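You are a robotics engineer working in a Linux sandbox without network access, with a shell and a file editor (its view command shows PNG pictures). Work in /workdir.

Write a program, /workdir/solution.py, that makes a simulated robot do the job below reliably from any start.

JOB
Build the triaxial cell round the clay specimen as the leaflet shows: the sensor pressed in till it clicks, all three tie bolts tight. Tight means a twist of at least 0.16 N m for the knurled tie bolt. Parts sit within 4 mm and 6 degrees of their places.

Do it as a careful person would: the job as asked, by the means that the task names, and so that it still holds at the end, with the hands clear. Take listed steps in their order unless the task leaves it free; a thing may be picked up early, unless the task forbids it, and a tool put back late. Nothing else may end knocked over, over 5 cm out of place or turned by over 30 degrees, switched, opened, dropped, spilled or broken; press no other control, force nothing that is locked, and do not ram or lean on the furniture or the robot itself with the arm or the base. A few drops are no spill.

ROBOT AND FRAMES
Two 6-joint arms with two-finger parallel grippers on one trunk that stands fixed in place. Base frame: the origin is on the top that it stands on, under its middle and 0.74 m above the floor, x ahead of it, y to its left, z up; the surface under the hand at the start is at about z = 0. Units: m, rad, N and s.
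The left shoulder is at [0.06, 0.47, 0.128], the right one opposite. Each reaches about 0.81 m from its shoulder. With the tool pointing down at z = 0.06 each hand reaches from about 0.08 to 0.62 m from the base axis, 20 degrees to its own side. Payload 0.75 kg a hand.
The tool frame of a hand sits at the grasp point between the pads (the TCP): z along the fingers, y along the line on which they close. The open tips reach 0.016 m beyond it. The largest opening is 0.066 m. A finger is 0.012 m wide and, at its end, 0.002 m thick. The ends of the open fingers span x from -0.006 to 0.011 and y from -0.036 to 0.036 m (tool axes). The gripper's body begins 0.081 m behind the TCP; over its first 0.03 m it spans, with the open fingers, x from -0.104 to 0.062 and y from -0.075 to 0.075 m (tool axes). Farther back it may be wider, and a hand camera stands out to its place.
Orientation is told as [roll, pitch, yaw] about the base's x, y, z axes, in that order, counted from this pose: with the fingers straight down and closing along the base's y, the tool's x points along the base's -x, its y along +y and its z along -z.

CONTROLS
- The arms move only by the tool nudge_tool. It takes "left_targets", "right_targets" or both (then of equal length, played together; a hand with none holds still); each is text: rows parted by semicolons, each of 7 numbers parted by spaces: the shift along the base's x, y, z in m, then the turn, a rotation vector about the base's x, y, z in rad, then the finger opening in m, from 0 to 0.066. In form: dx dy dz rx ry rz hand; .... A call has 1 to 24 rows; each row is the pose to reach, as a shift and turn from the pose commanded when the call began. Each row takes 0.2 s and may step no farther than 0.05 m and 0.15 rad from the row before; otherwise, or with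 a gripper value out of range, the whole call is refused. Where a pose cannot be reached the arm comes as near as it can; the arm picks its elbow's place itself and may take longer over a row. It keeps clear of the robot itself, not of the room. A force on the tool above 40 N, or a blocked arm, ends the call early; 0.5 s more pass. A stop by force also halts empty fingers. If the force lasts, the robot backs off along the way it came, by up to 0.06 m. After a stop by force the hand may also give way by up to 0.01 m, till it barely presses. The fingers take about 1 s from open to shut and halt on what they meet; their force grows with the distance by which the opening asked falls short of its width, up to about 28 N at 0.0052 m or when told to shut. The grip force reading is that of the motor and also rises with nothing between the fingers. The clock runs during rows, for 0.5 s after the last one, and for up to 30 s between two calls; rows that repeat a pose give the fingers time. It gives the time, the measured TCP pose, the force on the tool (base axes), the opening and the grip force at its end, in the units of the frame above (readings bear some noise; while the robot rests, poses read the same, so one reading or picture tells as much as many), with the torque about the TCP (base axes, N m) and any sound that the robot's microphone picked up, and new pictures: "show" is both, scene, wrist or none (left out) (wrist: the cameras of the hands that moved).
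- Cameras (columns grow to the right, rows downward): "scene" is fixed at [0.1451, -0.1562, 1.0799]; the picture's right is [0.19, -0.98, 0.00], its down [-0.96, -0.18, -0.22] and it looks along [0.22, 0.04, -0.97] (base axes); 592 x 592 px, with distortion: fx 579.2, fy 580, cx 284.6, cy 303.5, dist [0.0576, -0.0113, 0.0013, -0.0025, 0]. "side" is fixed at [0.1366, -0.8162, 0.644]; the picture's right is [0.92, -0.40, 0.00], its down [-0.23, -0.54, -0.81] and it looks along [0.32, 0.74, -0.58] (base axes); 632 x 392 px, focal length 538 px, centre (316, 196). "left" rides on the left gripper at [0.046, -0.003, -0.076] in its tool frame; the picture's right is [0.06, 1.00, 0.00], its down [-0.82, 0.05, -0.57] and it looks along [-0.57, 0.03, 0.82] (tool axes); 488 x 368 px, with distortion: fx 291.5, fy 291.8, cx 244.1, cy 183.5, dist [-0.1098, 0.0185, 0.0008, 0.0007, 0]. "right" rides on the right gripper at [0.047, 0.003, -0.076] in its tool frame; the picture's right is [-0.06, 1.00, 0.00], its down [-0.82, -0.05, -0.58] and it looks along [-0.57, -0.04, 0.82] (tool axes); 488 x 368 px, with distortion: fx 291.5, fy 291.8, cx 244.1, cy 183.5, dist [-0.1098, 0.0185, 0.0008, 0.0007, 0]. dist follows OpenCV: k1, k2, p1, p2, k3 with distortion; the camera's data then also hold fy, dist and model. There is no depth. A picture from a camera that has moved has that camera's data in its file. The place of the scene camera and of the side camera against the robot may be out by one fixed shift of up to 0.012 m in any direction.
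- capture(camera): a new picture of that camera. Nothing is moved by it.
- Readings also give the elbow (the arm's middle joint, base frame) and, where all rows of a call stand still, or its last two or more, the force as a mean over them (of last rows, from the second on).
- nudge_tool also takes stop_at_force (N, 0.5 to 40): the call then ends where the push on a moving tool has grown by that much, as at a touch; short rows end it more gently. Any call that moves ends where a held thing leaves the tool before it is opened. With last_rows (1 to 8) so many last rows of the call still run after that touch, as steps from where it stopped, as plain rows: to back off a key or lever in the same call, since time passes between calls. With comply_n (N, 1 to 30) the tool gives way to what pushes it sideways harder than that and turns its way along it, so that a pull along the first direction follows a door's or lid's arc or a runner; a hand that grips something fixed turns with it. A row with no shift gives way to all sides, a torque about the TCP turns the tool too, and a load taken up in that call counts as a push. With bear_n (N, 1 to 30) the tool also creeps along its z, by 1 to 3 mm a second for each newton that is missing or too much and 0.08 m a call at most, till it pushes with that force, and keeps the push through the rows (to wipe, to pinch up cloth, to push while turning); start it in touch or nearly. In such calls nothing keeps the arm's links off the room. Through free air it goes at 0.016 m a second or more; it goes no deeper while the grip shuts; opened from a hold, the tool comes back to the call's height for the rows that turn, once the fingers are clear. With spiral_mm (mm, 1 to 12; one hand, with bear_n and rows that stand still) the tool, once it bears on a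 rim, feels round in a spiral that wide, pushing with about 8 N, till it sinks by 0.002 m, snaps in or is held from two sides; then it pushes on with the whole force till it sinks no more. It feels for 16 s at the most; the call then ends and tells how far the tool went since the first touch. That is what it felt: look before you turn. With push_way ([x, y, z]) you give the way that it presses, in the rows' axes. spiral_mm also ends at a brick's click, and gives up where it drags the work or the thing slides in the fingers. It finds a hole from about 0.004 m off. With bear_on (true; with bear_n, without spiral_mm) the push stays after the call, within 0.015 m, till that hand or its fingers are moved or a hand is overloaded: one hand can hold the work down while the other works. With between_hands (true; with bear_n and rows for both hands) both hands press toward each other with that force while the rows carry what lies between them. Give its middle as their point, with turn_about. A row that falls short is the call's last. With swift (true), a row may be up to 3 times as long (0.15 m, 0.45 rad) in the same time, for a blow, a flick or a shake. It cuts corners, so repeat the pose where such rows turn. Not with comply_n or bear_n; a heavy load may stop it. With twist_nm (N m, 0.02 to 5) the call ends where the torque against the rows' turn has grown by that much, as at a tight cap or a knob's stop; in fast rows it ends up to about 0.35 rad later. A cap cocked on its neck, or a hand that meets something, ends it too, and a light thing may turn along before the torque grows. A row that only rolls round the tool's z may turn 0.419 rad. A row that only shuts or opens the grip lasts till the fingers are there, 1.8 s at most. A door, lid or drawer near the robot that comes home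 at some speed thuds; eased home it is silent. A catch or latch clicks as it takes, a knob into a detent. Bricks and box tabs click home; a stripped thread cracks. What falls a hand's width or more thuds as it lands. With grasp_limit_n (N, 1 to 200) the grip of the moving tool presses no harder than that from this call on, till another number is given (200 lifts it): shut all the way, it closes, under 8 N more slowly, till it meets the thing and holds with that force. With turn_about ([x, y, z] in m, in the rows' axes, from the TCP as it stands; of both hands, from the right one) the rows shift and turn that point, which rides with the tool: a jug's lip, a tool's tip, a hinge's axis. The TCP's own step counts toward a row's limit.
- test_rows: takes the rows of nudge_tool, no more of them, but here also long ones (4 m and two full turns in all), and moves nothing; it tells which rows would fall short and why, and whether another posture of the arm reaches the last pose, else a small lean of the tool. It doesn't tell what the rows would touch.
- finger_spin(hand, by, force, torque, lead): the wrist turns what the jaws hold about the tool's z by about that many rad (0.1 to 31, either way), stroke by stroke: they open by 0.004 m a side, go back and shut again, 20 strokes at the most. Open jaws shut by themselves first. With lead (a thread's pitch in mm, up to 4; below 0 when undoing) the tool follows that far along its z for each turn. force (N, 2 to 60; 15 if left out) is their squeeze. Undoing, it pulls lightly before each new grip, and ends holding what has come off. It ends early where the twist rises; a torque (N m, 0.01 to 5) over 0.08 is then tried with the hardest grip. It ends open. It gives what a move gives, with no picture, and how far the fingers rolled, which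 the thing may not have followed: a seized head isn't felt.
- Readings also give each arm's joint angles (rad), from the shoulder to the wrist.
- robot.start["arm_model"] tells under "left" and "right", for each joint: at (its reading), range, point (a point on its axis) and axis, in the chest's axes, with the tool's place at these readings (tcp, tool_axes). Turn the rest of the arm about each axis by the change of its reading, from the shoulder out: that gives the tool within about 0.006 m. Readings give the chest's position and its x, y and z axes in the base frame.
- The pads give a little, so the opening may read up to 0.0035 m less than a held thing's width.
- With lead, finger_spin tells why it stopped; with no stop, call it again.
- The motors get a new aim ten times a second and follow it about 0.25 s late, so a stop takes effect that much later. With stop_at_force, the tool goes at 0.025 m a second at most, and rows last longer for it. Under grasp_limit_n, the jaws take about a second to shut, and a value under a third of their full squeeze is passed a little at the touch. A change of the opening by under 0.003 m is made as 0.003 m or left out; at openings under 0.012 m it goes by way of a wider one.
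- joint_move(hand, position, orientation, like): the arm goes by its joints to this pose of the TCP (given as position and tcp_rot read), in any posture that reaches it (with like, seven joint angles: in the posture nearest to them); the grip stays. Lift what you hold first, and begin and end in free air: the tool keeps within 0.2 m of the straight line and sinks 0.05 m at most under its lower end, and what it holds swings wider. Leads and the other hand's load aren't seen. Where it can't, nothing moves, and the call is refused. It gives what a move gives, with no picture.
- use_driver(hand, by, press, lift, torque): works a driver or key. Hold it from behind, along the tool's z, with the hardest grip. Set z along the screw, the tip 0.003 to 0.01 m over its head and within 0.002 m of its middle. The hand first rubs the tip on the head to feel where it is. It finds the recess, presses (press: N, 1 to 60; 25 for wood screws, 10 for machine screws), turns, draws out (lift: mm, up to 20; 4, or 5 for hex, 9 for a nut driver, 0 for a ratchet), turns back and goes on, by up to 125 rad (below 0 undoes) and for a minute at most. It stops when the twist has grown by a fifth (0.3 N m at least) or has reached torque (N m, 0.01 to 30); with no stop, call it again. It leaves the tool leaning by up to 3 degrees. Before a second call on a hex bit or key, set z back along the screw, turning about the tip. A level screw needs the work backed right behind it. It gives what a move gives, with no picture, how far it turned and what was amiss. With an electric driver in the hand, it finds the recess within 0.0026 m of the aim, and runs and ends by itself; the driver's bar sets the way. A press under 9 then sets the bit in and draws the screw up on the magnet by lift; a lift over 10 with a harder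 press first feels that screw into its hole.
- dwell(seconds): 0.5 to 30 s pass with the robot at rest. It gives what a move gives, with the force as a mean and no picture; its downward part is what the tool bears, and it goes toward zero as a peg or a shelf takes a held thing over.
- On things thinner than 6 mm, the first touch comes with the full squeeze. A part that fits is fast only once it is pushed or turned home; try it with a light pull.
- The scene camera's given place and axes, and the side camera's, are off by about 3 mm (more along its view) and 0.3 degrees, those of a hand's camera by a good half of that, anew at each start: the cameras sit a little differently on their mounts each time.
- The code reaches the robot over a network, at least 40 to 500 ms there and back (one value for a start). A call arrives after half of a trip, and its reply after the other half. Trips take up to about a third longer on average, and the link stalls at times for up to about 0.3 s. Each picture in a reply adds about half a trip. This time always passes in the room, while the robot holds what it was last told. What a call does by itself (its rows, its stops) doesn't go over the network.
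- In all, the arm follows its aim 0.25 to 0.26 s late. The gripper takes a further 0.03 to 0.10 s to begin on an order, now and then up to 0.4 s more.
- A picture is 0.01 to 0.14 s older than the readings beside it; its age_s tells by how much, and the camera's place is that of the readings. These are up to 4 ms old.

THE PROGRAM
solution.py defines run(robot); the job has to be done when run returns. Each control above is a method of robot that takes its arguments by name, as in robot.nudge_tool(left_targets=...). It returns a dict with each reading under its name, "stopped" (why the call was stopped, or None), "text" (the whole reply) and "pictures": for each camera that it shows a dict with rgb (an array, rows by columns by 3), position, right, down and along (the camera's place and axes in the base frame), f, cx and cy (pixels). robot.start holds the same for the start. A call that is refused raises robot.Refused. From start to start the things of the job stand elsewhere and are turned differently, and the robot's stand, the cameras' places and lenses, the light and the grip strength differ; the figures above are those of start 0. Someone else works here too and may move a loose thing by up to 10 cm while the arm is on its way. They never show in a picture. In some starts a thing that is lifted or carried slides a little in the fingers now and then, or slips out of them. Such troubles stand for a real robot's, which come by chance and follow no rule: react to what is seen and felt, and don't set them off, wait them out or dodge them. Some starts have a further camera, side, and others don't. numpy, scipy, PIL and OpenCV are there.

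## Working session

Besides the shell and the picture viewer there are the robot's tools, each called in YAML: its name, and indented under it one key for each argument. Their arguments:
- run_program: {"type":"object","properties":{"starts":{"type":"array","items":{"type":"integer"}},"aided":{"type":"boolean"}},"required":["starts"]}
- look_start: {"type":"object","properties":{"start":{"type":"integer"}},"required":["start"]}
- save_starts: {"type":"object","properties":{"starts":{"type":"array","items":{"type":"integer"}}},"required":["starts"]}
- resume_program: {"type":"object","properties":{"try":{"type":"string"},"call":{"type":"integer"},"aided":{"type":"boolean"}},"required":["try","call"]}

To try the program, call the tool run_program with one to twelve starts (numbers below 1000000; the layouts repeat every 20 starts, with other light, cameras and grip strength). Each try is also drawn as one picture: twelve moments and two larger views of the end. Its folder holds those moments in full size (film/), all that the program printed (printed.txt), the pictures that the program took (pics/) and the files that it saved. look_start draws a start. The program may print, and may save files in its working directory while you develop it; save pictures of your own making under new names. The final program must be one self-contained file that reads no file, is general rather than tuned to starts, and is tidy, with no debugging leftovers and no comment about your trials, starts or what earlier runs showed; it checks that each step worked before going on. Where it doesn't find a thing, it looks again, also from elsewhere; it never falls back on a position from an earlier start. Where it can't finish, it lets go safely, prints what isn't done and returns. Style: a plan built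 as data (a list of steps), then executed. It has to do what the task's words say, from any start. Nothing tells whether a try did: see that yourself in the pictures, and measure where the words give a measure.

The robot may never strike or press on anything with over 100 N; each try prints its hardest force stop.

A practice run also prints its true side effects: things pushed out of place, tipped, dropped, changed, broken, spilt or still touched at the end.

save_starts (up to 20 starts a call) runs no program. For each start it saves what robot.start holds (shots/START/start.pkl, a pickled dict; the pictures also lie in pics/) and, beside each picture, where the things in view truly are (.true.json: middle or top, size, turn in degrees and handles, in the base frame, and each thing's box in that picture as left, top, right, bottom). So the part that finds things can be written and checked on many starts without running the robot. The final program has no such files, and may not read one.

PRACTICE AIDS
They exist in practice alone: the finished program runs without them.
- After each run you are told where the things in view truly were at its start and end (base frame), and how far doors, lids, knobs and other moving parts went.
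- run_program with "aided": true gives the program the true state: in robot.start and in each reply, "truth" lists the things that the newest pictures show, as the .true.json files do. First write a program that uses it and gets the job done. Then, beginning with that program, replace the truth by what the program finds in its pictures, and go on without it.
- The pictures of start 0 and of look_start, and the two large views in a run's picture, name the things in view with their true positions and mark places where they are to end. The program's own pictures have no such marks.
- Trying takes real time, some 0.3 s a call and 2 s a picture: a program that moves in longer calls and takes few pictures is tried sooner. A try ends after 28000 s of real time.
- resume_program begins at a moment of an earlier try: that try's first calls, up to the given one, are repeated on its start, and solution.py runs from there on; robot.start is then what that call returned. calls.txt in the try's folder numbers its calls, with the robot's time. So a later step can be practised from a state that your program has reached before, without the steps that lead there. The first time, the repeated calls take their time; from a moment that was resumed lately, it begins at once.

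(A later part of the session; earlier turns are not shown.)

```bash
cd /workdir && ls && wc -l src/*.py && cat mk build.py
```

```text
arm.pkl
ba.pkl
ba.py
build.py
core.py
dv.py
fit_fric.py
fit_q.py
kin.py
mk
mont.py
old
pics
runs
shots
solution.py
src
start0
sub.py
t.py
t2.py
t3.py
t_fric.py
t_hand.py
t_x.py
tails
truth.py
v
vis0.py
  161 src/a_geometry.py
  189 src/b_shapes.py
  237 src/c_view.py
  134 src/d_world.py
  179 src/e_eyes.py
  154 src/f_planner.py
  127 src/g_arms.py
  323 src/h_job.py
 1504 total
#!/bin/bash
# ./mk "dict(...)" [tail]
echo "CFG = ${1:-dict()}" > tails/cfg.py; python3 build.py tails/log.py tails/cfg.py tails/dev.py $2
"""build.py [dev-tail.py]: joins src/* into solution.py"""
import sys,glob
src=''.join(open(f).read() for f in sorted(glob.glob('/workdir/src/[a-z]_*.py')))
open('/workdir/core.py','w').write(src)
for f in sys.argv[1:]: src+='\n\n'+open(f).read()
open('/workdir/solution.py','w').write(src)
compile(src,'solution.py','exec')
```

```bash
cd /workdir && cat src/a_*.py src/b_*.py
```

```text
"""Builds the triaxial cell round the clay specimen, in the order of the leaflet.

One Kalman filter holds the pose of every part and the errors of the arms and cameras. It is fed
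by fitting the outlines of the parts to the edges in the pictures. Each part is looked at before
it is taken, in the hand, over its seat and after it is let go; the free hand lends its camera.
"""
import itertools
from collections import namedtuple
from functools import cache, cached_property

import cv2
import numpy as np
from numpy.linalg import inv, norm
from scipy.spatial.distance import cdist
from scipy.spatial.transform import Rotation

MM = 0.001
X, Y, Z = np.eye(3)


class Trouble(Exception):
    """A step did not go as planned."""


# ---------------------------------------------------------------- frames

def skew(v):
    return np.array([[0, -v[2], v[1]], [v[2], 0, -v[0]], [-v[1], v[0], 0]])


def turn(axis, angle):
    """The rotation about an axis, for one angle or many."""
    angle = np.asarray(angle)[..., None, None]
    return np.eye(3) + np.sin(angle) * skew(axis) + (1 - np.cos(angle)) * (skew(axis) @ skew(axis))


def rigid(rotation=np.eye(3), position=np.zeros(3)):
    frame = np.zeros(np.broadcast_shapes(np.shape(rotation)[:-2], np.shape(position)[:-1]) + (4, 4))
    frame[..., :3, :3], frame[..., :3, 3], frame[..., 3, 3] = rotation, position, 1
    return frame


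def shift(offset):
    return rigid(position=offset)


def carry(frame, points):
    return points @ frame[..., :3, :3].swapaxes(-1, -2) + frame[..., None, :3, 3]


def exp6(step):
    return rigid(Rotation.from_rotvec(step[3:]).as_matrix(), step[:3])


def log6(frame):
    return np.r_[frame[:3, 3], Rotation.from_matrix(frame[:3, :3]).as_rotvec()]


def adjoint(frame):
    """Takes a small motion in the frame's own axes to one about the outer origin."""
    rotation = frame[:3, :3]
    return np.block([[rotation, skew(frame[:3, 3]) @ rotation], [np.zeros((3, 3)), rotation]])


def spread(millimetres, milliradians):
    """The six standard deviations of a pose."""
    return np.r_[np.broadcast_to(millimetres, 3), np.broadcast_to(milliradians, 3)] / 1000


def wrap(angle, period=2 * np.pi):
    return (angle + period / 2) % period - period / 2


def bearing(vector):
    return np.arctan2(vector[..., 1], vector[..., 0])


def level(angle):
    """The level unit vector with this bearing."""
    return np.stack([np.cos(angle), np.sin(angle), np.zeros_like(angle)], -1)


def lean(frame):
    return np.arccos(np.clip(frame[2, 2], -1, 1))


# ---------------------------------------------------------------- the arms' build

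HANDS = ('left', 'right')
OTHER = {'left': 'right', 'right': 'left'}
SHOULDER = {'left': np.array([0.06, 0.47, 0.128]), 'right': np.array([0.06, -0.47, 0.128])}
JOINT_SIGNS = {'left': np.array([-1, 1, 1, -1, 1, -1]), 'right': np.ones(6)}
UPPER_ARM, FOREARM, HAND_LENGTH = np.array([0.05955, 0, 0.3]), 0.3, 0.1997
STRETCHED = np.arctan2(UPPER_ARM[0], UPPER_ARM[2])
JOINT_LOW = np.array([-3.02, -1.78, STRETCHED + 0.2, -3.02, 0.15, -3.02])
JOINT_HIGH = np.array([3.02, 1.19, 3.07, 3.02, 2.17, 3.02])
FINGERS_DOWN = np.diag([-1.0, 1.0, -1.0])
WIDE_OPEN = 0.066


def forward(angles):
    """The tool frame from the shoulder, and the motion that each joint gives it."""
    rotation, point, motions = np.eye(3), np.zeros(3), []
    links = (0 * Z, UPPER_ARM, FOREARM * Z, 0 * Z, 0 * Z, HAND_LENGTH * Z)
    for axis, angle, link in zip((Z, Y, Y, Z, Y, Z), angles, links):
        rotation = rotation @ turn(axis, angle)
        motions.append(np.r_[skew(point) @ rotation @ axis, rotation @ axis])
        point = point + rotation @ link
    return rigid(rotation, point), np.transpose(motions)


def inverse(tools):
    """The joint angles for tool frames given from the shoulder; too far ones come out stretched."""
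    wrist = tools[..., :3, 3] - HAND_LENGTH * tools[..., :3, 2]
    upper = norm(UPPER_ARM)
    bend = np.arccos(np.clip(((wrist ** 2).sum(-1) - upper ** 2 - FOREARM ** 2) / (2 * upper * FOREARM), -1, 1))
    waist, elbow = bearing(wrist), bend + STRETCHED
    shoulder = (np.arctan2(norm(wrist[..., :2], axis=-1), wrist[..., 2]) - STRETCHED
                - np.arctan2(FOREARM * np.sin(bend), upper + FOREARM * np.cos(bend)))
    rest = (turn(Z, waist) @ turn(Y, shoulder + elbow)).swapaxes(-1, -2) @ tools[..., :3, :3]
    return np.stack([waist, shoulder, elbow, bearing(rest[..., 2]), np.arccos(np.clip(rest[..., 2, 2], -1, 1)),
                     np.arctan2(rest[..., 2, 1], -rest[..., 2, 0])], -1)


def attitude(heading, tilt, roll=0.0):
    """The tool's axes when its camera faces the heading and its fingers are tilted that way."""
    return turn(Z, heading) @ turn(Y, -np.asarray(tilt)) @ turn(X, roll) @ FINGERS_DOWN


def to_polar(hand, tool):
    """Bearing, radius and height about the shoulder, then heading from that bearing, tilt and roll."""
    offset = tool[..., :3, 3] - SHOULDER[hand]
    heading, pitch, roll = Rotation.from_matrix(tool[..., :3, :3] @ FINGERS_DOWN).as_euler('ZYX').T
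    return np.stack([bearing(offset), norm(offset[..., :2], axis=-1), tool[..., 2, 3],
                     wrap(heading - bearing(offset)), -pitch, roll], -1)


def from_polar(hand, polar):
    angle, radius, height, heading, tilt, roll = np.moveaxis(np.asarray(polar, float), -1, 0)
    position = SHOULDER[hand] * (X + Y) + radius[..., None] * level(angle) + height[..., None] * Z
    return rigid(attitude(angle + heading, tilt, roll), position)


def read_tool(reply, hand):
    rotation = Rotation.from_euler('xyz', reply[f'{hand}_tcp_rot']).as_matrix() @ FINGERS_DOWN
    return rigid(rotation, reply[f'{hand}_position'])


def read_camera(picture):
    axes = np.transpose([picture['right'], picture['down'], picture['along']])
    return rigid(Rotation.from_matrix(axes).as_matrix(), picture['position'])


def read_angles(reply, hand, tools):
    """Joint angles finer than the joint readings, from those and from readings of the tool frame."""
    angles = np.array(reply[f'{hand}_joint angles'])[[0, 1, 3, 4, 5, 6]] * JOINT_SIGNS[hand]
    tool, motions = forward(angles)
    noise = spread(0.25, 0.8)
    rows = [np.eye(6) / 0.0007] + [adjoint(inv(tool)) @ motions / noise[:, None]] * len(tools)
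    misses = [np.zeros(6)] + [log6(inv(shift(SHOULDER[hand]) @ tool) @ read) / noise for read in tools]
    return angles + np.linalg.lstsq(np.vstack(rows), np.concatenate(misses), rcond=None)[0]


# ---------------------------------------------------------------- the shapes of the parts (given in mm)

Drum = namedtuple('Drum', 'x y low high radius edges')      # edges: top rim, bottom rim, sides
Spot = namedtuple('Spot', 'point colour')
Grip = namedtuple('Grip', 'height floor width squeeze')       # the fingertips have to stay above the floor
Shape = namedtuple('Shape', 'drums spots lines blocks grip symmetry clear', defaults=((), (), None, None, False))


def drum(low, high, radius, edges='', at=(0, 0)):
    return Drum(at[0] * MM, at[1] * MM, low * MM, high * MM, radius * MM, edges)


def spots(colour, *points):
    return [Spot(np.array(point) * MM, colour) for point in points]


def ring(radius, height, count, phase=0.0):
    return radius * level(phase + np.arange(count) * 2 * np.pi / count) + height * Z


def lines(*corners):
    return [np.array(pair) * MM for pair in zip(corners, corners[1:])]


def block(low, high, frame=np.eye(4)):
    return frame @ shift(np.add(low, high) * MM / 2), np.subtract(high, low) * MM / 2


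HARDEST = 200
BOLT_CIRCLE, INSERT_TOP, PORT = 46, 34, np.array([0, -106, 36])
BOLT_TURNS = turn(Z, np.arange(3) * 2 * np.pi / 3)
INSERTS = BOLT_TURNS @ [0, BOLT_CIRCLE, INSERT_TOP]
PEDESTAL_TOP, GASKET_TOP, RACK_TOP = 42, 24, 8
BOLT_SOCKETS, EMPTY_SOCKETS = [(-80, 0), (0, 0), (80, 0)], [(-42, -84), (42, -84)]
LEAFLET_FACE = rigid(turn(X, np.radians(-30)), 3 * MM * Z)

BASE = Shape(
    drums=[drum(0, 24, 75, 't'), drum(24, 24, 30, 't'), drum(24, 29, 25.5), drum(29, PEDESTAL_TOP, 17.5, 't'),
           drum(24, 36, 11, 't', PORT), drum(36, 36, 6.5, 't', PORT)]
    + [part for at in INSERTS for part in (drum(24, 34, 9, 't', at), drum(34, 34, 4.6, 't', at))],
    lines=lines((-15, -80, 24), (-15, -128, 24), (15, -128, 24), (15, -80, 24)),
    blocks=[block((-15, -128, 0), (15, -70, 24)), block((-106, -16, 0), (106, 16, 30))],
    spots=spots('steel', (0, 0, 42)) + spots('iron', *ring(63, 24, 6), (0, -86, 24))
    + spots('brass', PORT + 8.5 * X, PORT - 8.5 * X, *(INSERTS + 6.5 * X), *(INSERTS - 6.5 * X))
    + spots('-iron', *ring(92, 20, 4, np.pi / 4)),
    symmetry=1)
SENSOR = Shape(
    drums=[drum(-10, 22, 11.5, 'tbs'), drum(-18, -10, 11.5, 'b'), drum(-30, -18, 4.8, 'bs'), drum(22, 29, 6.5, 'ts')],
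    spots=spots('yellow', (0, 0, 6), (0, 0, -3), (0, 0, 15)) + spots('steel', (0, 0, -20), (0, 0, -26))
    + spots('black', (0, 0, 27)),
    grip=Grip(6 * MM, -18 * MM, 23 * MM, HARDEST))
STONE = Shape(
    drums=[drum(0, 8, 17.5, 'tb')],
    spots=spots('stone', (0, 0, 8), *ring(12, 8, 5)) + spots('-stone', *ring(27, 4, 8)),
    grip=Grip(4 * MM, 0, 35 * MM, HARDEST))
CLAY = Shape(
    drums=[drum(0, 70, 17.5, 'tbs')],
    spots=spots('clay', (0, 0, 35), (0, 0, 8), *ring(12, 66, 4), *ring(12, 12, 4, np.pi / 4)),
    grip=Grip(52 * MM, 0, 35 * MM, 4))
CAP = Shape(
    drums=[drum(0, 16, 17.5, 'tb'), drum(16, 16, 6, 't')],
    spots=spots('steel', (0, 0, 16)) + spots('black', *ring(12, 16, 6)) + spots('-black', *ring(32, 8, 6)),
    grip=Grip(10 * MM, 0, 35 * MM, HARDEST))
TUBE = Shape(
    drums=[drum(0, 132, 30, 'tbs'), drum(132, 132, 26, 't')],
    spots=spots('glass', (0, 0, 66), *ring(24, 125, 6), *ring(24, 10, 6), *ring(24, 66, 6)),
    grip=Grip(112 * MM, 0, 60 * MM, HARDEST), clear=True)
HEAD = Shape(
    drums=[drum(6, 18, 57, 'tb'), drum(0, 6, 25.5), drum(18, 36, 14, 't'), drum(36, 36, 6.3, 't')],
    lines=[line @ rotation.T for rotation in BOLT_TURNS
           for line in lines((-3.5, 56, 18), (-3.5, 42.6, 18), (3.5, 42.6, 18), (3.5, 56, 18))],
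    spots=spots('-red', (0, 0, 36)) + spots('red', *ring(48, 18, 6)) + spots('brass', *ring(10, 36, 3))
    + spots('-red', *ring(47, 18, 3, np.pi / 2), *ring(53, 18, 3, np.pi / 2)),
    grip=Grip(27 * MM, 19 * MM, 28 * MM, HARDEST), symmetry=3)
BOLT = Shape(
    drums=[drum(160, 174, 14, 'ts'), drum(150, 160, 7), drum(0, 150, 3, 'bs')],
    spots=spots('brass', (0, 0, 170), *ring(8, 170, 4)) + spots('shaft', (0, 0, 120), (0, 0, 60)),
    grip=Grip(167 * MM, 155 * MM, 28 * MM, HARDEST))
RAM = Shape(
    drums=[drum(60, 75, 10, 'ts'), drum(0, 60, 5, 'bs')],
    spots=spots('steel', (0, 0, 75), *ring(5, 75, 3)) + spots('shaft', (0, 0, 42), (0, 0, 30), (0, 0, 18), (0, 0, 5))
    + spots('-shaft', *ring(13, 25, 6)),
    grip=Grip(68 * MM, 55 * MM, 20 * MM, HARDEST))
RACK = Shape(
    drums=[drum(RACK_TOP, 48, 9, 't', at) for at in BOLT_SOCKETS] + [drum(RACK_TOP, 34, 10, '', at) for at in EMPTY_SOCKETS],
    lines=lines((-110, -112, 8), (-110, 28, 8), (110, 28, 8), (110, -112, 8), (-110, -112, 8)),
    blocks=[block((-110, -112, 0), (110, 28, RACK_TOP))],
    spots=spots('brass', (0, 0, 182), (-80, 0, 182), (80, 0, 182), (-87, 0, 182), (87, 0, 182), (0, 8, 182), (0, -8, 182))
    + spots('iron', *itertools.product((-100, 0, 100), (-102, -50), [8])),
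    symmetry=1)
LEAFLET = Shape(
    drums=[],
    lines=[carry(LEAFLET_FACE, line) for line in lines((-210, 0, 0), (210, 0, 0), (210, 0, 297), (-210, 0, 297), (-210, 0, 0))],
    blocks=[block((-210, 0, 0), (210, 5, 300), LEAFLET_FACE), block((-210, 0, 0), (210, 193, 10))],
    spots=[Spot(carry(LEAFLET_FACE, np.array([x, 0, z]) * MM)[0], colour) for colour, x, z in (
        [('paper', x, z) for x in (0, -200, 200, -100, 100) for z in (8, 150, 290)]
        + [('-paper', x, z) for x in (-225, 225) for z in (30, 150, 270)] + [('-paper', x, -15) for x in (-150, 0, 150)])],
    symmetry=1)

LONG_PARTS = ('sensor', 'clay', 'tube', 'bolt', 'ram')
SHAPES = {'base': BASE, 'rack': RACK, 'leaflet': LEAFLET, 'head': HEAD, 'clay': CLAY, 'sensor': SENSOR,
          'stone 1': STONE, 'stone 2': STONE, 'cap': CAP, 'tube': TUBE, 'ram': RAM,
          'bolt 1': BOLT, 'bolt 2': BOLT, 'bolt 3': BOLT}


def skin(shape):
    """Points all over the drums of a shape."""
    points = []
    for x, y, low, high, radius, _ in shape.drums:
        for height in np.linspace(low, high, int((high - low) / 0.015) + 2):
            points.append(ring(radius, height, int(radius / 0.003) + 2) + [x, y, 0])
    return np.vstack(points)


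# ---------------------------------------------------------------- the shape of the robot

FINGER_SECTIONS = np.array([(16, -6, 6.5, 0, 2), (-10, -14, 11, 3.5, 13), (-32, -22, 16, 6, 23),
                            (-48, -28, 27, 8, 27), (-72, -22, 22, 11, 30)])
HAND_BALLS = [[(x, y, -93, 18) for x in (-14, 14) for y in (-60, -30, 0, 30, 60)],
              [(50, 0, -81, 14), (32, 0, -92, 10)],
              [(-83, -12, -106, 25), (-83, 12, -106, 25), (-48, 0, -118, 18)],
              [(0, -15, -122, 30), (0, 15, -122, 30), (0, 0, -160, 36), (0, 0, -200, 42)]]
FIXTURES = Shape(drums=[drum(0, 50, 48), drum(50, 140, 32), drum(140, 600, 45, at=(-60, 0))]
                 + [part for at in SHOULDER.values()
                    for part in (drum(0, 20, 105, at=at / MM), drum(0, 180, 66, at=at / MM))], spots=[])


def finger(side, opening, heights):
    """Points round one finger at these places along the tool's axis."""
    x_low, x_high, y_in, y_out = (np.interp(heights, *FINGER_SECTIONS[::-1, [0, k]].T) for k in (1, 2, 3, 4))
    corners = ((x_low, y_in), (x_high, y_in), (x_low, y_out), (x_high, y_out), ((x_low + x_high) / 2, y_out))
    return np.vstack([np.c_[x, side * (y + opening / MM / 2), heights] for x, y in corners]) * MM


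def robot_links(hand, tools, opening, heights=(16, 8, -2, -12, -23, -35, -48, -66)):
    """For tool frames, the links of an arm as groups of balls: their centres and radii. The fingers come first."""
    links = []
    for side in (-1, 1):
        points = finger(side, opening, np.array(heights))
        links.append((carry(tools, points), np.zeros(len(points))))
    links += [(carry(tools, np.array(balls)[:, :3] * MM), np.array(balls)[:, 3] * MM) for balls in HAND_BALLS]
    angles = inverse(shift(-SHOULDER[hand]) @ tools)
    elbow = SHOULDER[hand] + turn(Z, angles[..., 0]) @ turn(Y, angles[..., 1]) @ UPPER_ARM
    wrist = tools[..., :3, 3] - HAND_LENGTH * tools[..., :3, 2]
    for end, shares, radii in ((wrist, np.linspace(0, 0.86, 7), [52, 45, 32, 30, 30, 34, 40]),
                               (SHOULDER[hand], np.linspace(0.15, 0.45, 3), [42, 32, 32])):
        links.append((elbow[..., None, :] + shares[:, None] * (end - elbow)[..., None, :], np.array(radii) * MM))
    return links


class Solids:
    """Drums and blocks in the room, to measure distances to and to cast rays at."""

    def __init__(self, placed):
        frames, halves, self.round = [], [], []
        for shape, pose in placed:
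            drums = [(shift([x, y, (low + high) / 2]), (radius, radius, (high - low) / 2))
                     for x, y, low, high, radius, _ in shape.drums if high > low]
            for frame, half in drums + list(shape.blocks):
                frames.append(pose @ frame)
                halves.append(half)
            self.round += [True] * len(drums) + [False] * len(shape.blocks)
        self.inward = inv(np.reshape(frames, (-1, 4, 4)))
        self.halves, self.round = np.reshape(halves, (-1, 3)), np.array(self.round, bool)

    def distance(self, points, far=0.12):
        """From each point to the nearest solid, up to the far limit."""
        flat = points.reshape(-1, 3)
        nearest = np.full(len(flat), far)
        for inward, half, is_round in zip(self.inward, self.halves, self.round):
            local = flat @ inward[:3, :3].T + inward[:3, 3]
            near = np.flatnonzero((np.abs(local[:, 0]) < half[0] + far) & (np.abs(local[:, 1]) < half[1] + far))
            out = np.abs(local[near]) - half
            if is_round:
                out = np.c_[np.hypot(local[near, 0], local[near, 1]) - half[0], out[:, 2]]
            nearest[near] = np.minimum(nearest[near], norm(np.maximum(out, 0), axis=1) + np.minimum(out.max(1), 0))
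        return nearest.reshape(points.shape[:-1])

    def hide(self, points, eye, grown):
        """Which points have a drum, grown by that much, between them and the eye."""
        inward, halves = self.inward[self.round], self.halves[self.round] + grown
        start = carry(inward, points)
        ray = carry(inward, eye[None]) - start + 1e-9
        ends = (np.array([-1, 1])[:, None, None] * halves[:, 2:] - start[..., 2]) / ray[..., 2]
        first, last = np.maximum(ends.min(0), 0), np.minimum(ends.max(0), 1)
        closest = np.clip(-(start * ray)[..., :2].sum(-1) / (ray[..., :2] ** 2).sum(-1), first, last)
        return ((first < last) & (norm((start + closest[..., None] * ray)[..., :2], axis=-1) < halves[:, :1])).any(0)
```

```bash
cd /workdir && cat src/c_*.py src/d_*.py
```

```text
# ---------------------------------------------------------------- pictures

# Mean and spread of log(red / green), log(blue / green) and log(green), all against the table's.
COLOURS = {
    'red': ((0.65, -0.03, -0.52), (0.16, 0.10, 0.35)),
    'clay': ((0.38, -0.31, -0.50), (0.09, 0.12, 0.40)),
    'brass': ((0.16, -0.48, -0.18), (0.08, 0.18, 0.40)),
    'yellow': ((0.10, -0.85, 0.15), (0.09, 0.30, 0.26)),
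    'stone': ((0.01, -0.02, 0.30), (0.04, 0.06, 0.11)),
    'black': ((-0.01, 0.06, -0.92), (0.06, 0.09, 0.28)),
    'iron': ((-0.03, 0.08, -0.42), (0.045, 0.06, 0.24)),
    'steel': ((-0.02, 0.06, -0.06), (0.035, 0.035, 0.30)),
    'shaft': ((-0.01, 0.0, -0.50), (0.045, 0.06, 0.20)),
    'glass': ((-0.09, 0.06, -0.05), (0.05, 0.04, 0.20)),
    'paper': ((0.01, 0.0, 0.18), (0.04, 0.05, 0.14)),
}
TO_CONTRAST = np.array([[1 / 3, 1 / 3, 1 / 3], [1.22, -1.22, 0], [0.71, 0.71, -1.41]], np.float32)
DIRECTIONS = 8
Outline = namedtuple('Outline', 'points tangents outward')


def outline(shape, eye, focal):
    """Points on the edges of a shape as seen from the eye, about three pixels apart."""
    def count(length, at, least, most):
        return int(np.clip(length * focal / norm(eye - at) / 3, least, most))

    pieces = []
    for x, y, low, high, radius, edges in shape.drums:
        axis = np.array([x, y, 0])
        facing, distance = bearing(eye - axis), norm((eye - axis)[:2])
        for letter, height in (('t', high), ('b', low)):
            if letter in edges:
                out = ring(1, 0, count(2 * np.pi * radius, axis + height * Z, 10, 90), facing + 0.05)
                pieces.append((axis + height * Z + radius * out, np.cross(Z, out), out))
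        if 's' in edges and distance > 1.3 * radius:
            number = count((high - low) * distance / norm(eye - axis - high * Z), axis + high * Z, 2, 30)
            heights = low + (high - low) * (np.arange(number) + 0.7) / (number + 0.4)
            for side in (-1, 1):
                out = np.tile(level(facing + side * np.arccos(radius / distance)), (number, 1))
                pieces.append((axis + heights[:, None] * Z + radius * out, np.tile(Z, (number, 1)), out))
    for start, end in shape.lines:
        number = count(norm(end - start), start, 2, 25)
        points = start + (np.arange(number)[:, None] + 1) / (number + 1) * (end - start)
        pieces.append((points, np.tile((end - start) / norm(end - start), (number, 1)), 0 * points))
    return Outline(*map(np.vstack, zip(*pieces)))


class View:
    """One picture: its lens, its edges and colours, and where the robot is in the way."""

    def __init__(self, camera, picture):
        self.camera, self.rgb = camera, np.asarray(picture['rgb'], np.float32)
        self.focal = np.array([picture['f'], picture.get('fy', picture['f'])])
        self.centre = np.array([picture['cx'], picture['cy']])
        self.distortion = picture.get('dist', np.zeros(5))
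        self.contrast = cv2.GaussianBlur(self.rgb, (0, 0), 0.6) @ TO_CONTRAST.T
        self.size = np.array(self.rgb.shape[1::-1])
        self.open_depth = np.pad(np.full(self.size[::-1] - 6, 9, np.float32), 3)
        self.table, self.angles, self.seen = np.zeros(3), None, {}

    def project(self, points):
        """The pixels of points given in the camera's frame."""
        depth = np.maximum(points[..., 2], 1e-3)
        x, y = np.clip(points[..., 0] / depth, -2, 2), np.clip(points[..., 1] / depth, -2, 2)
        k1, k2, p1, p2, k3 = self.distortion
        square = x * x + y * y
        scale = 1 + square * (k1 + square * (k2 + square * k3))
        return np.stack([x * scale + 2 * p1 * x * y + p2 * (square + 2 * x * x),
                         y * scale + 2 * p2 * x * y + p1 * (square + 2 * y * y)], -1) * self.focal + self.centre

    def at(self, image, pixels):
        column, row = np.moveaxis(np.clip(pixels + 0.5, 0, self.size - 1).astype(int), -1, 0)
        return image[row, column]

    def block_out(self, centres, radii, margin):
        """Marks what a group of balls, given in the camera's frame, hides."""
        points = (centres[:, None] + radii[:, None, None] * ring(1, 0, 8)).reshape(-1, 3)
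        points = points[np.abs(points[:, :2]).max(1) < 2 * (points[:, 2] - 0.004)]
        if len(points) > 2:
            mask = np.zeros(self.open_depth.shape, np.uint8)
            hull = cv2.convexHull(self.project(points).round().astype(np.int32))
            cv2.polylines(cv2.fillConvexPoly(mask, hull, 1), [hull], True, 1, 2 * margin + 1)
            np.minimum(self.open_depth, points[:, 2].min() - radii.max(), out=self.open_depth, where=mask > 0)

    def shows(self, points):
        return (points[..., 2] > 0.03) & (points[..., 2] < self.at(self.open_depth, self.project(points)))

    def resolves(self, points):
        """From afar a hand's camera looks too flatly over the table to be trusted."""
        return norm(points, axis=-1) < (0.58 if self.camera in HANDS else np.inf)

    @cached_property
    def colours(self):
        red, green, blue = np.moveaxis(np.log(cv2.GaussianBlur(self.rgb, (0, 0), 0.9) + 4), -1, 0)
        return np.stack([red - green, blue - green, green], -1)

    def likeness(self, colour, pixels):
        """From 0 to 1, how much these pixels have a colour, or with a minus sign before its name, have it not."""
        mean, sigma = COLOURS[colour.lstrip('-')]
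        like = np.exp(-(((self.at(self.colours, pixels) - self.table - mean) / sigma) ** 2).sum(-1) / 4)
        return 1 - like if colour[0] == '-' else like

    @cached_property
    def edge_maps(self):
        """How strongly each pixel lies on an edge that faces each of some directions."""
        across, down = cv2.Sobel(self.contrast, -1, 1, 0) / 8, cv2.Sobel(self.contrast, -1, 0, 1) / 8
        xx, xy, yy = (across * across).sum(-1), (across * down).sum(-1), (down * down).sum(-1)
        strengths = np.array([np.sqrt(np.abs(c * c * xx + 2 * c * s * xy + s * s * yy))
                              for c, s, _ in ring(1, 0, 2 * DIRECTIONS)[:DIRECTIONS].astype(np.float32)])
        strengths = np.clip(strengths - 0.75 * np.roll(strengths, DIRECTIONS // 2, 0) - 0.5, 0, 7) / 7
        return np.array([cv2.GaussianBlur(strength, (0, 0), 1.0) for strength in strengths])

    def best_shift(self, pixels, normals, reach):
        """The shift in the picture that lays an outline best on edges, and its score."""
        if len(pixels) > 150:
            keep = np.linspace(0, len(pixels) - 1, 150).astype(int)
            pixels, normals = pixels[keep], normals[keep]
        steps = np.arange(-reach, reach + 1, 1 + reach // 25)
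        facing = np.round(bearing(normals) * DIRECTIONS / np.pi).astype(int) % DIRECTIONS
        columns, rows = (np.clip(pixels[:, k, None] + steps + 0.5, 0, self.size[k] - 1).astype(int) for k in (0, 1))
        scores = self.edge_maps[facing[:, None, None], rows[:, :, None], columns[:, None, :]].mean(0)
        scores *= 1 - 0.1 * (steps[:, None] ** 2 + steps ** 2) / reach ** 2
        row, column = np.unravel_index(scores.argmax(), scores.shape)
        return scores.max(), steps[[column, row]]

    def nearest_edges(self, pixels, normals, reach):
        """Along each normal, the offset of the likeliest edge and its strength."""
        steps = np.arange(-reach - 1, reach + 1.1, 0.5)
        profile = 0
        for aside in (-1, 0, 1):
            grid = (pixels + aside * normals[:, ::-1] * [1, -1])[:, None] + steps[:, None] * normals[:, None]
            profile = profile + cv2.remap(self.contrast, grid.astype(np.float32), None, cv2.INTER_LINEAR,
                                          borderMode=cv2.BORDER_REPLICATE) / 3
        slope = norm(profile[:, 2:] - profile[:, :-2], axis=-1)
        before, here, after, steps = slope[:, :-2], slope[:, 1:-1], slope[:, 2:], steps[2:-2]
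        merit = np.where((here > before) & (here >= after), np.sqrt(here) * np.exp(-(steps / reach) ** 2), 0)
        best = np.arange(len(pixels)), merit.argmax(1)
        bend = np.minimum(before[best] - 2 * here[best] + after[best], -1e-6)
        offset = np.clip(0.25 * (before[best] - after[best]) / bend, -0.5, 0.5)
        return steps[best[1]] + offset, np.where(merit[best] > 0, here[best], 0)


# ---------------------------------------------------------------- fitting a shape to a picture

Fit = namedtuple('Fit', 'frame weight pull support colour count')
NUDGES = np.array([exp6(step) for step in np.eye(6) * 1e-5])
FAINTEST_EDGE, EDGE_BIAS = 2.5, 0.2


class Fitter:
    """Lays a shape on a picture. Frames are the shape's in the camera's; the screens may hide parts of it."""

    def __init__(self, view, shape, screens):
        self.view, self.shape, self.screens = view, shape, screens
        self.itself = Solids([] if shape.clear else [(shape, np.eye(4))])

    def unscreened(self, frame, points):
        points = carry(frame, points)
        return self.view.shows(points) & ~self.screens.hide(points, np.zeros(3), 1.5 * MM)

    def visible(self, frame):
        eye = inv(frame)[:3, 3]
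        edges = outline(self.shape, eye, self.view.focal[0])
        keep = self.unscreened(frame, edges.points) & ~self.itself.hide(edges.points, eye, -0.2 * MM)
        return Outline(*(array[keep] for array in edges))

    def drawn(self, frame, edges):
        """Pixels and normals of an outline, and how its pixels move with each of the six numbers of the pose."""
        pixels = self.view.project(carry(frame, edges.points))
        along = self.view.project(carry(frame, edges.points + 1e-4 * edges.tangents)) - pixels
        normals = along[:, ::-1] * [1, -1] / (norm(along, axis=1, keepdims=True) + 1e-12)
        motion = (self.view.project(carry(frame @ NUDGES, edges.points)) - pixels) / 1e-5
        return pixels, normals, np.moveaxis(motion, 0, -1)

    def rough(self, frame, edges, cov):
        """Searches the poses that the covariance allows: shifts in the picture, and the two chief changes of form."""
        pixels, normals, motion = self.drawn(frame, edges)
        root = np.linalg.cholesky(cov)
        reach = int(np.clip(3 * norm(motion.mean(0) @ root, 2), 3, 70))
        form = np.einsum('ni,nij->nj', normals, motion - motion.mean(0)) @ root
        grids = []
        for mode in np.linalg.svd(form, full_matrices=False)[2][:2]:
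            steps = min(int(np.percentile(np.abs(form @ mode), 92) + 0.3), 4)
            grids.append([2.3 * k / (steps + 0.3) * root @ mode for k in range(-steps, steps + 1)])
        best = -1, pixels
        for first, second in itertools.product(*grids):
            tried = self.view.project(carry(frame @ exp6(first + second), edges.points))
            tried += pixels.mean(0) - tried.mean(0)
            score, offset = self.view.best_shift(tried, normals, reach)
            score *= 1 - 0.015 * norm(np.linalg.solve(root, first + second)) ** 2
            if score > best[0]:
                best = score, tried + offset
        return best[1]

    def fit(self, guess, cov):
        """The pose that the edges and the guess give, with what the edges alone tell of it; None if out of sight."""
        frame, edges = guess, self.visible(guess)
        if len(edges.points) < 14:
            return None
        prior, targets = inv(cov), self.rough(guess, edges, cov)
        for reach in (0, 0, 4, 3, 2, 2):
            if reach in (4, 3):
                edges = self.visible(frame)
                if len(edges.points) < 14:
                    return None
            pixels, normals, motion = self.drawn(frame, edges)
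            swell = (self.view.project(carry(frame, edges.points + 1e-5 * edges.outward)) - pixels) / 1e-5
            slopes = np.einsum('ni,nij->nj', normals, np.dstack([motion, swell]))
            if reach:
                offsets, strengths = self.view.nearest_edges(pixels, normals, reach)
                trust = np.clip((strengths - FAINTEST_EDGE) / 6, 0, 1)
            else:
                offsets, trust = ((targets - pixels) * normals).sum(1), np.full(len(pixels), 0.25)
            step = np.zeros(7)
            for _ in range(4):
                weights = trust / (1 + ((offsets - slopes @ step) / (0.3 * reach or 50)) ** 2)
                weights *= 4 * min(1, 30 / (weights.sum() + 1e-9))
                told = slopes.T @ (slopes * weights[:, None]) + np.diag([0] * 6 + [(0.25 * MM) ** -2])
                pull = slopes.T @ (weights * offsets)
                step = np.linalg.solve(told + np.pad(prior, (0, 1)), pull - np.r_[prior @ log6(inv(guess) @ frame), 0])
            frame = frame @ exp6(step[:6])
        weight = told[:6, :6] - np.outer(told[6, :6], told[6, :6]) / told[6, 6]
        pixel = norm(frame[:3, 3]) / self.view.focal[0]
        floor = np.repeat([pixel, pixel / edges.points.std(0).max()], 3) * EDGE_BIAS
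        soften = inv(np.eye(6) + weight * floor ** 2)
        on_edge = (np.abs(offsets - slopes @ step) < 0.9) & (strengths > FAINTEST_EDGE + 1)
        return Fit(frame, soften @ weight, soften @ (pull - told @ step)[:6], on_edge.mean(), self.colour(frame), len(pixels))

    def colour(self, frame):
        """How well the spots of the shape that are in sight have their colours."""
        own = [spot for spot in self.shape.spots if spot.colour[0] != '-']
        seen = self.unscreened(frame, np.reshape([spot.point for spot in own], (-1, 3)))
        likes = [self.view.likeness(spot.colour, self.view.project(carry(frame, spot.point)[0]))
                 for spot in itertools.compress(own, seen)]
        return np.mean(likes) if likes else 0.5


# ---------------------------------------------------------------- the filter

SLACK = spread(0.6, 2.0)


class World:
    """What is known of the parts and of the robot's errors: named blocks of six numbers, filtered."""

    def __init__(self, start):
        self.value, self.block, self.cov = {}, {}, np.zeros((0, 0))
        self.shape, self.holder = {}, {}
        self.angles, self.opening, self.lens_as_read = {}, {}, {}
        for hand in HANDS:
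            tool = read_tool(start, hand)
            self.lens_as_read[hand] = inv(tool) @ read_camera(start['pictures'][hand])
            self.angles[hand] = read_angles(start, hand, [tool])
            self.opening[hand] = start[f'{hand}_opening']
            self.put((hand, 'mount'), shift(SHOULDER[hand]), spread(6, 6))
            self.put((hand, 'joints'), np.zeros(6), np.array([12, 10, 10, 40, 30, 45]) / 1000)
            self.put((hand, 'slack'), np.eye(4), SLACK)
            self.put((hand, 'lens'), self.lens_as_read[hand], spread(1.5, 4))
        self.put('scene', read_camera(start['pictures']['scene']), spread(7, 5))

    def put(self, name, value, sigma):
        """Starts a block afresh."""
        if name not in self.block:
            self.block[name] = slice(len(self.cov), len(self.cov) + 6)
            self.cov = np.pad(self.cov, (0, 6))
        self.value[name] = value
        self.cov[self.block[name]] = self.cov[:, self.block[name]] = 0
        self.loosen(name, sigma)

    def loosen(self, name, sigma):
        self.cov[self.block[name], self.block[name]] += np.diag(sigma ** 2)

    def add(self, name, shape, pose, sigma):
        self.shape[name], self.holder[name] = shape, None
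        self.put(name, pose, sigma)

    def forget(self, name):
        self.shape.pop(name, None)
        self.holder.pop(name, None)

    def note_angles(self, hand, angles):
        """Takes in a reading; the farther the arm has gone, the more of its slack is new."""
        kept = np.exp(-norm(angles - self.angles[hand]) / 0.4) * 0.93
        name = hand, 'slack'
        self.value[name] = exp6(kept * log6(self.value[name]))
        self.cov[self.block[name]] *= kept
        self.cov[:, self.block[name]] *= kept
        self.loosen(name, SLACK * np.sqrt(1 - kept ** 2))
        self.angles[hand] = angles

    def chain(self, name, parent=None):
        """The frame of a block on top of its parent, and its motion for each number of the state."""
        frame, slope = parent or (np.eye(4), np.zeros((6, len(self.cov))))
        frame, slope = frame @ self.value[name], slope.copy()
        slope[:, self.block[name]] += adjoint(frame)
        return frame, slope

    def chain_tool(self, hand):
        mount, slope = self.chain((hand, 'mount'))
        tool, motions = forward(self.angles[hand] + self.value[hand, 'joints'])
        slope[:, self.block[hand, 'joints']] = adjoint(mount) @ motions
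        return self.chain((hand, 'slack'), (mount @ tool, slope))

    def chain_camera(self, camera):
        return self.chain((camera, 'lens'), self.chain_tool(camera)) if camera in HANDS else self.chain(camera)

    def chain_part(self, name):
        return self.chain(name, self.holder[name] and self.chain_tool(self.holder[name]))

    def tool(self, hand):
        return self.chain_tool(hand)[0]

    def camera(self, camera):
        return self.chain_camera(camera)[0]

    def pose(self, name):
        return self.chain_part(name)[0]

    def held(self, hand):
        return next((name for name, holder in self.holder.items() if holder == hand), None)

    def angles_for(self, hand, tools):
        """The joint readings at which the tool truly has these frames."""
        nominal = inv(self.value[hand, 'mount']) @ tools @ inv(self.value[hand, 'slack'])
        return inverse(nominal) - self.value[hand, 'joints']

    def tools_at(self, hand, readings):
        nominal = np.array([forward(angles + self.value[hand, 'joints'])[0] for angles in readings])
        return self.value[hand, 'mount'] @ nominal @ self.value[hand, 'slack']

    def seen_from(self, camera, name):
        """A part's frame in a camera's, and its motion in its own axes for each number of the state."""
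        (eye, eye_slope), (pose, slope) = self.chain_camera(camera), self.chain_part(name)
        return inv(eye) @ pose, adjoint(inv(pose)) @ (slope - eye_slope)

    def hand_over(self, name, hand):
        """From now on the part rides with this hand, or with none."""
        pose, slope = self.chain_part(name)
        parent, parent_slope = self.chain_tool(hand) if hand else (np.eye(4), 0)
        change = np.eye(len(self.cov))
        change[self.block[name]] = adjoint(inv(pose)) @ (slope - parent_slope)
        self.cov = change @ self.cov @ change.T
        self.value[name], self.holder[name] = inv(parent) @ pose, hand

    def grasp(self, name, hand):
        """The fingers have shut on a part: its axis now lies midway between them."""
        self.hand_over(name, hand)
        self.loosen(name, spread([1, 1, 0.4], [12, 12, 8]))
        points = self.shape[name].grip.height * Z + [[0, 0, 0], [0, 0, 0.03]]

        def miss_and_slope():
            across = self.value[name][1, :3]
            slope = np.zeros((2, len(self.cov)))
            slope[:, self.block[name]] = np.c_[[across] * 2, np.cross(points, across)]
            return -carry(self.value[name], points)[:, 1], slope
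        self.update(miss_and_slope, np.diag(np.array([0.25, 0.6]) ** -2) / MM ** 2)

    def update(self, miss_and_slope, weight, pull=0):
        """An iterated Kalman update. The function gives what the state misses a measurement by, and its slope."""
        before, step = dict(self.value), np.zeros(len(self.cov))
        for _ in range(2):
            miss, slope = miss_and_slope()
            gain = self.cov @ slope.T @ inv(weight @ slope @ self.cov @ slope.T + np.eye(len(miss)))
            step = gain @ (weight @ (miss + slope @ step) + pull)
            for name, value in before.items():
                part = step[self.block[name]]
                self.value[name] = value + part if value.ndim == 1 else value @ exp6(part)
        self.cov -= gain @ weight @ slope @ self.cov
        self.cov = (self.cov + self.cov.T) / 2
```

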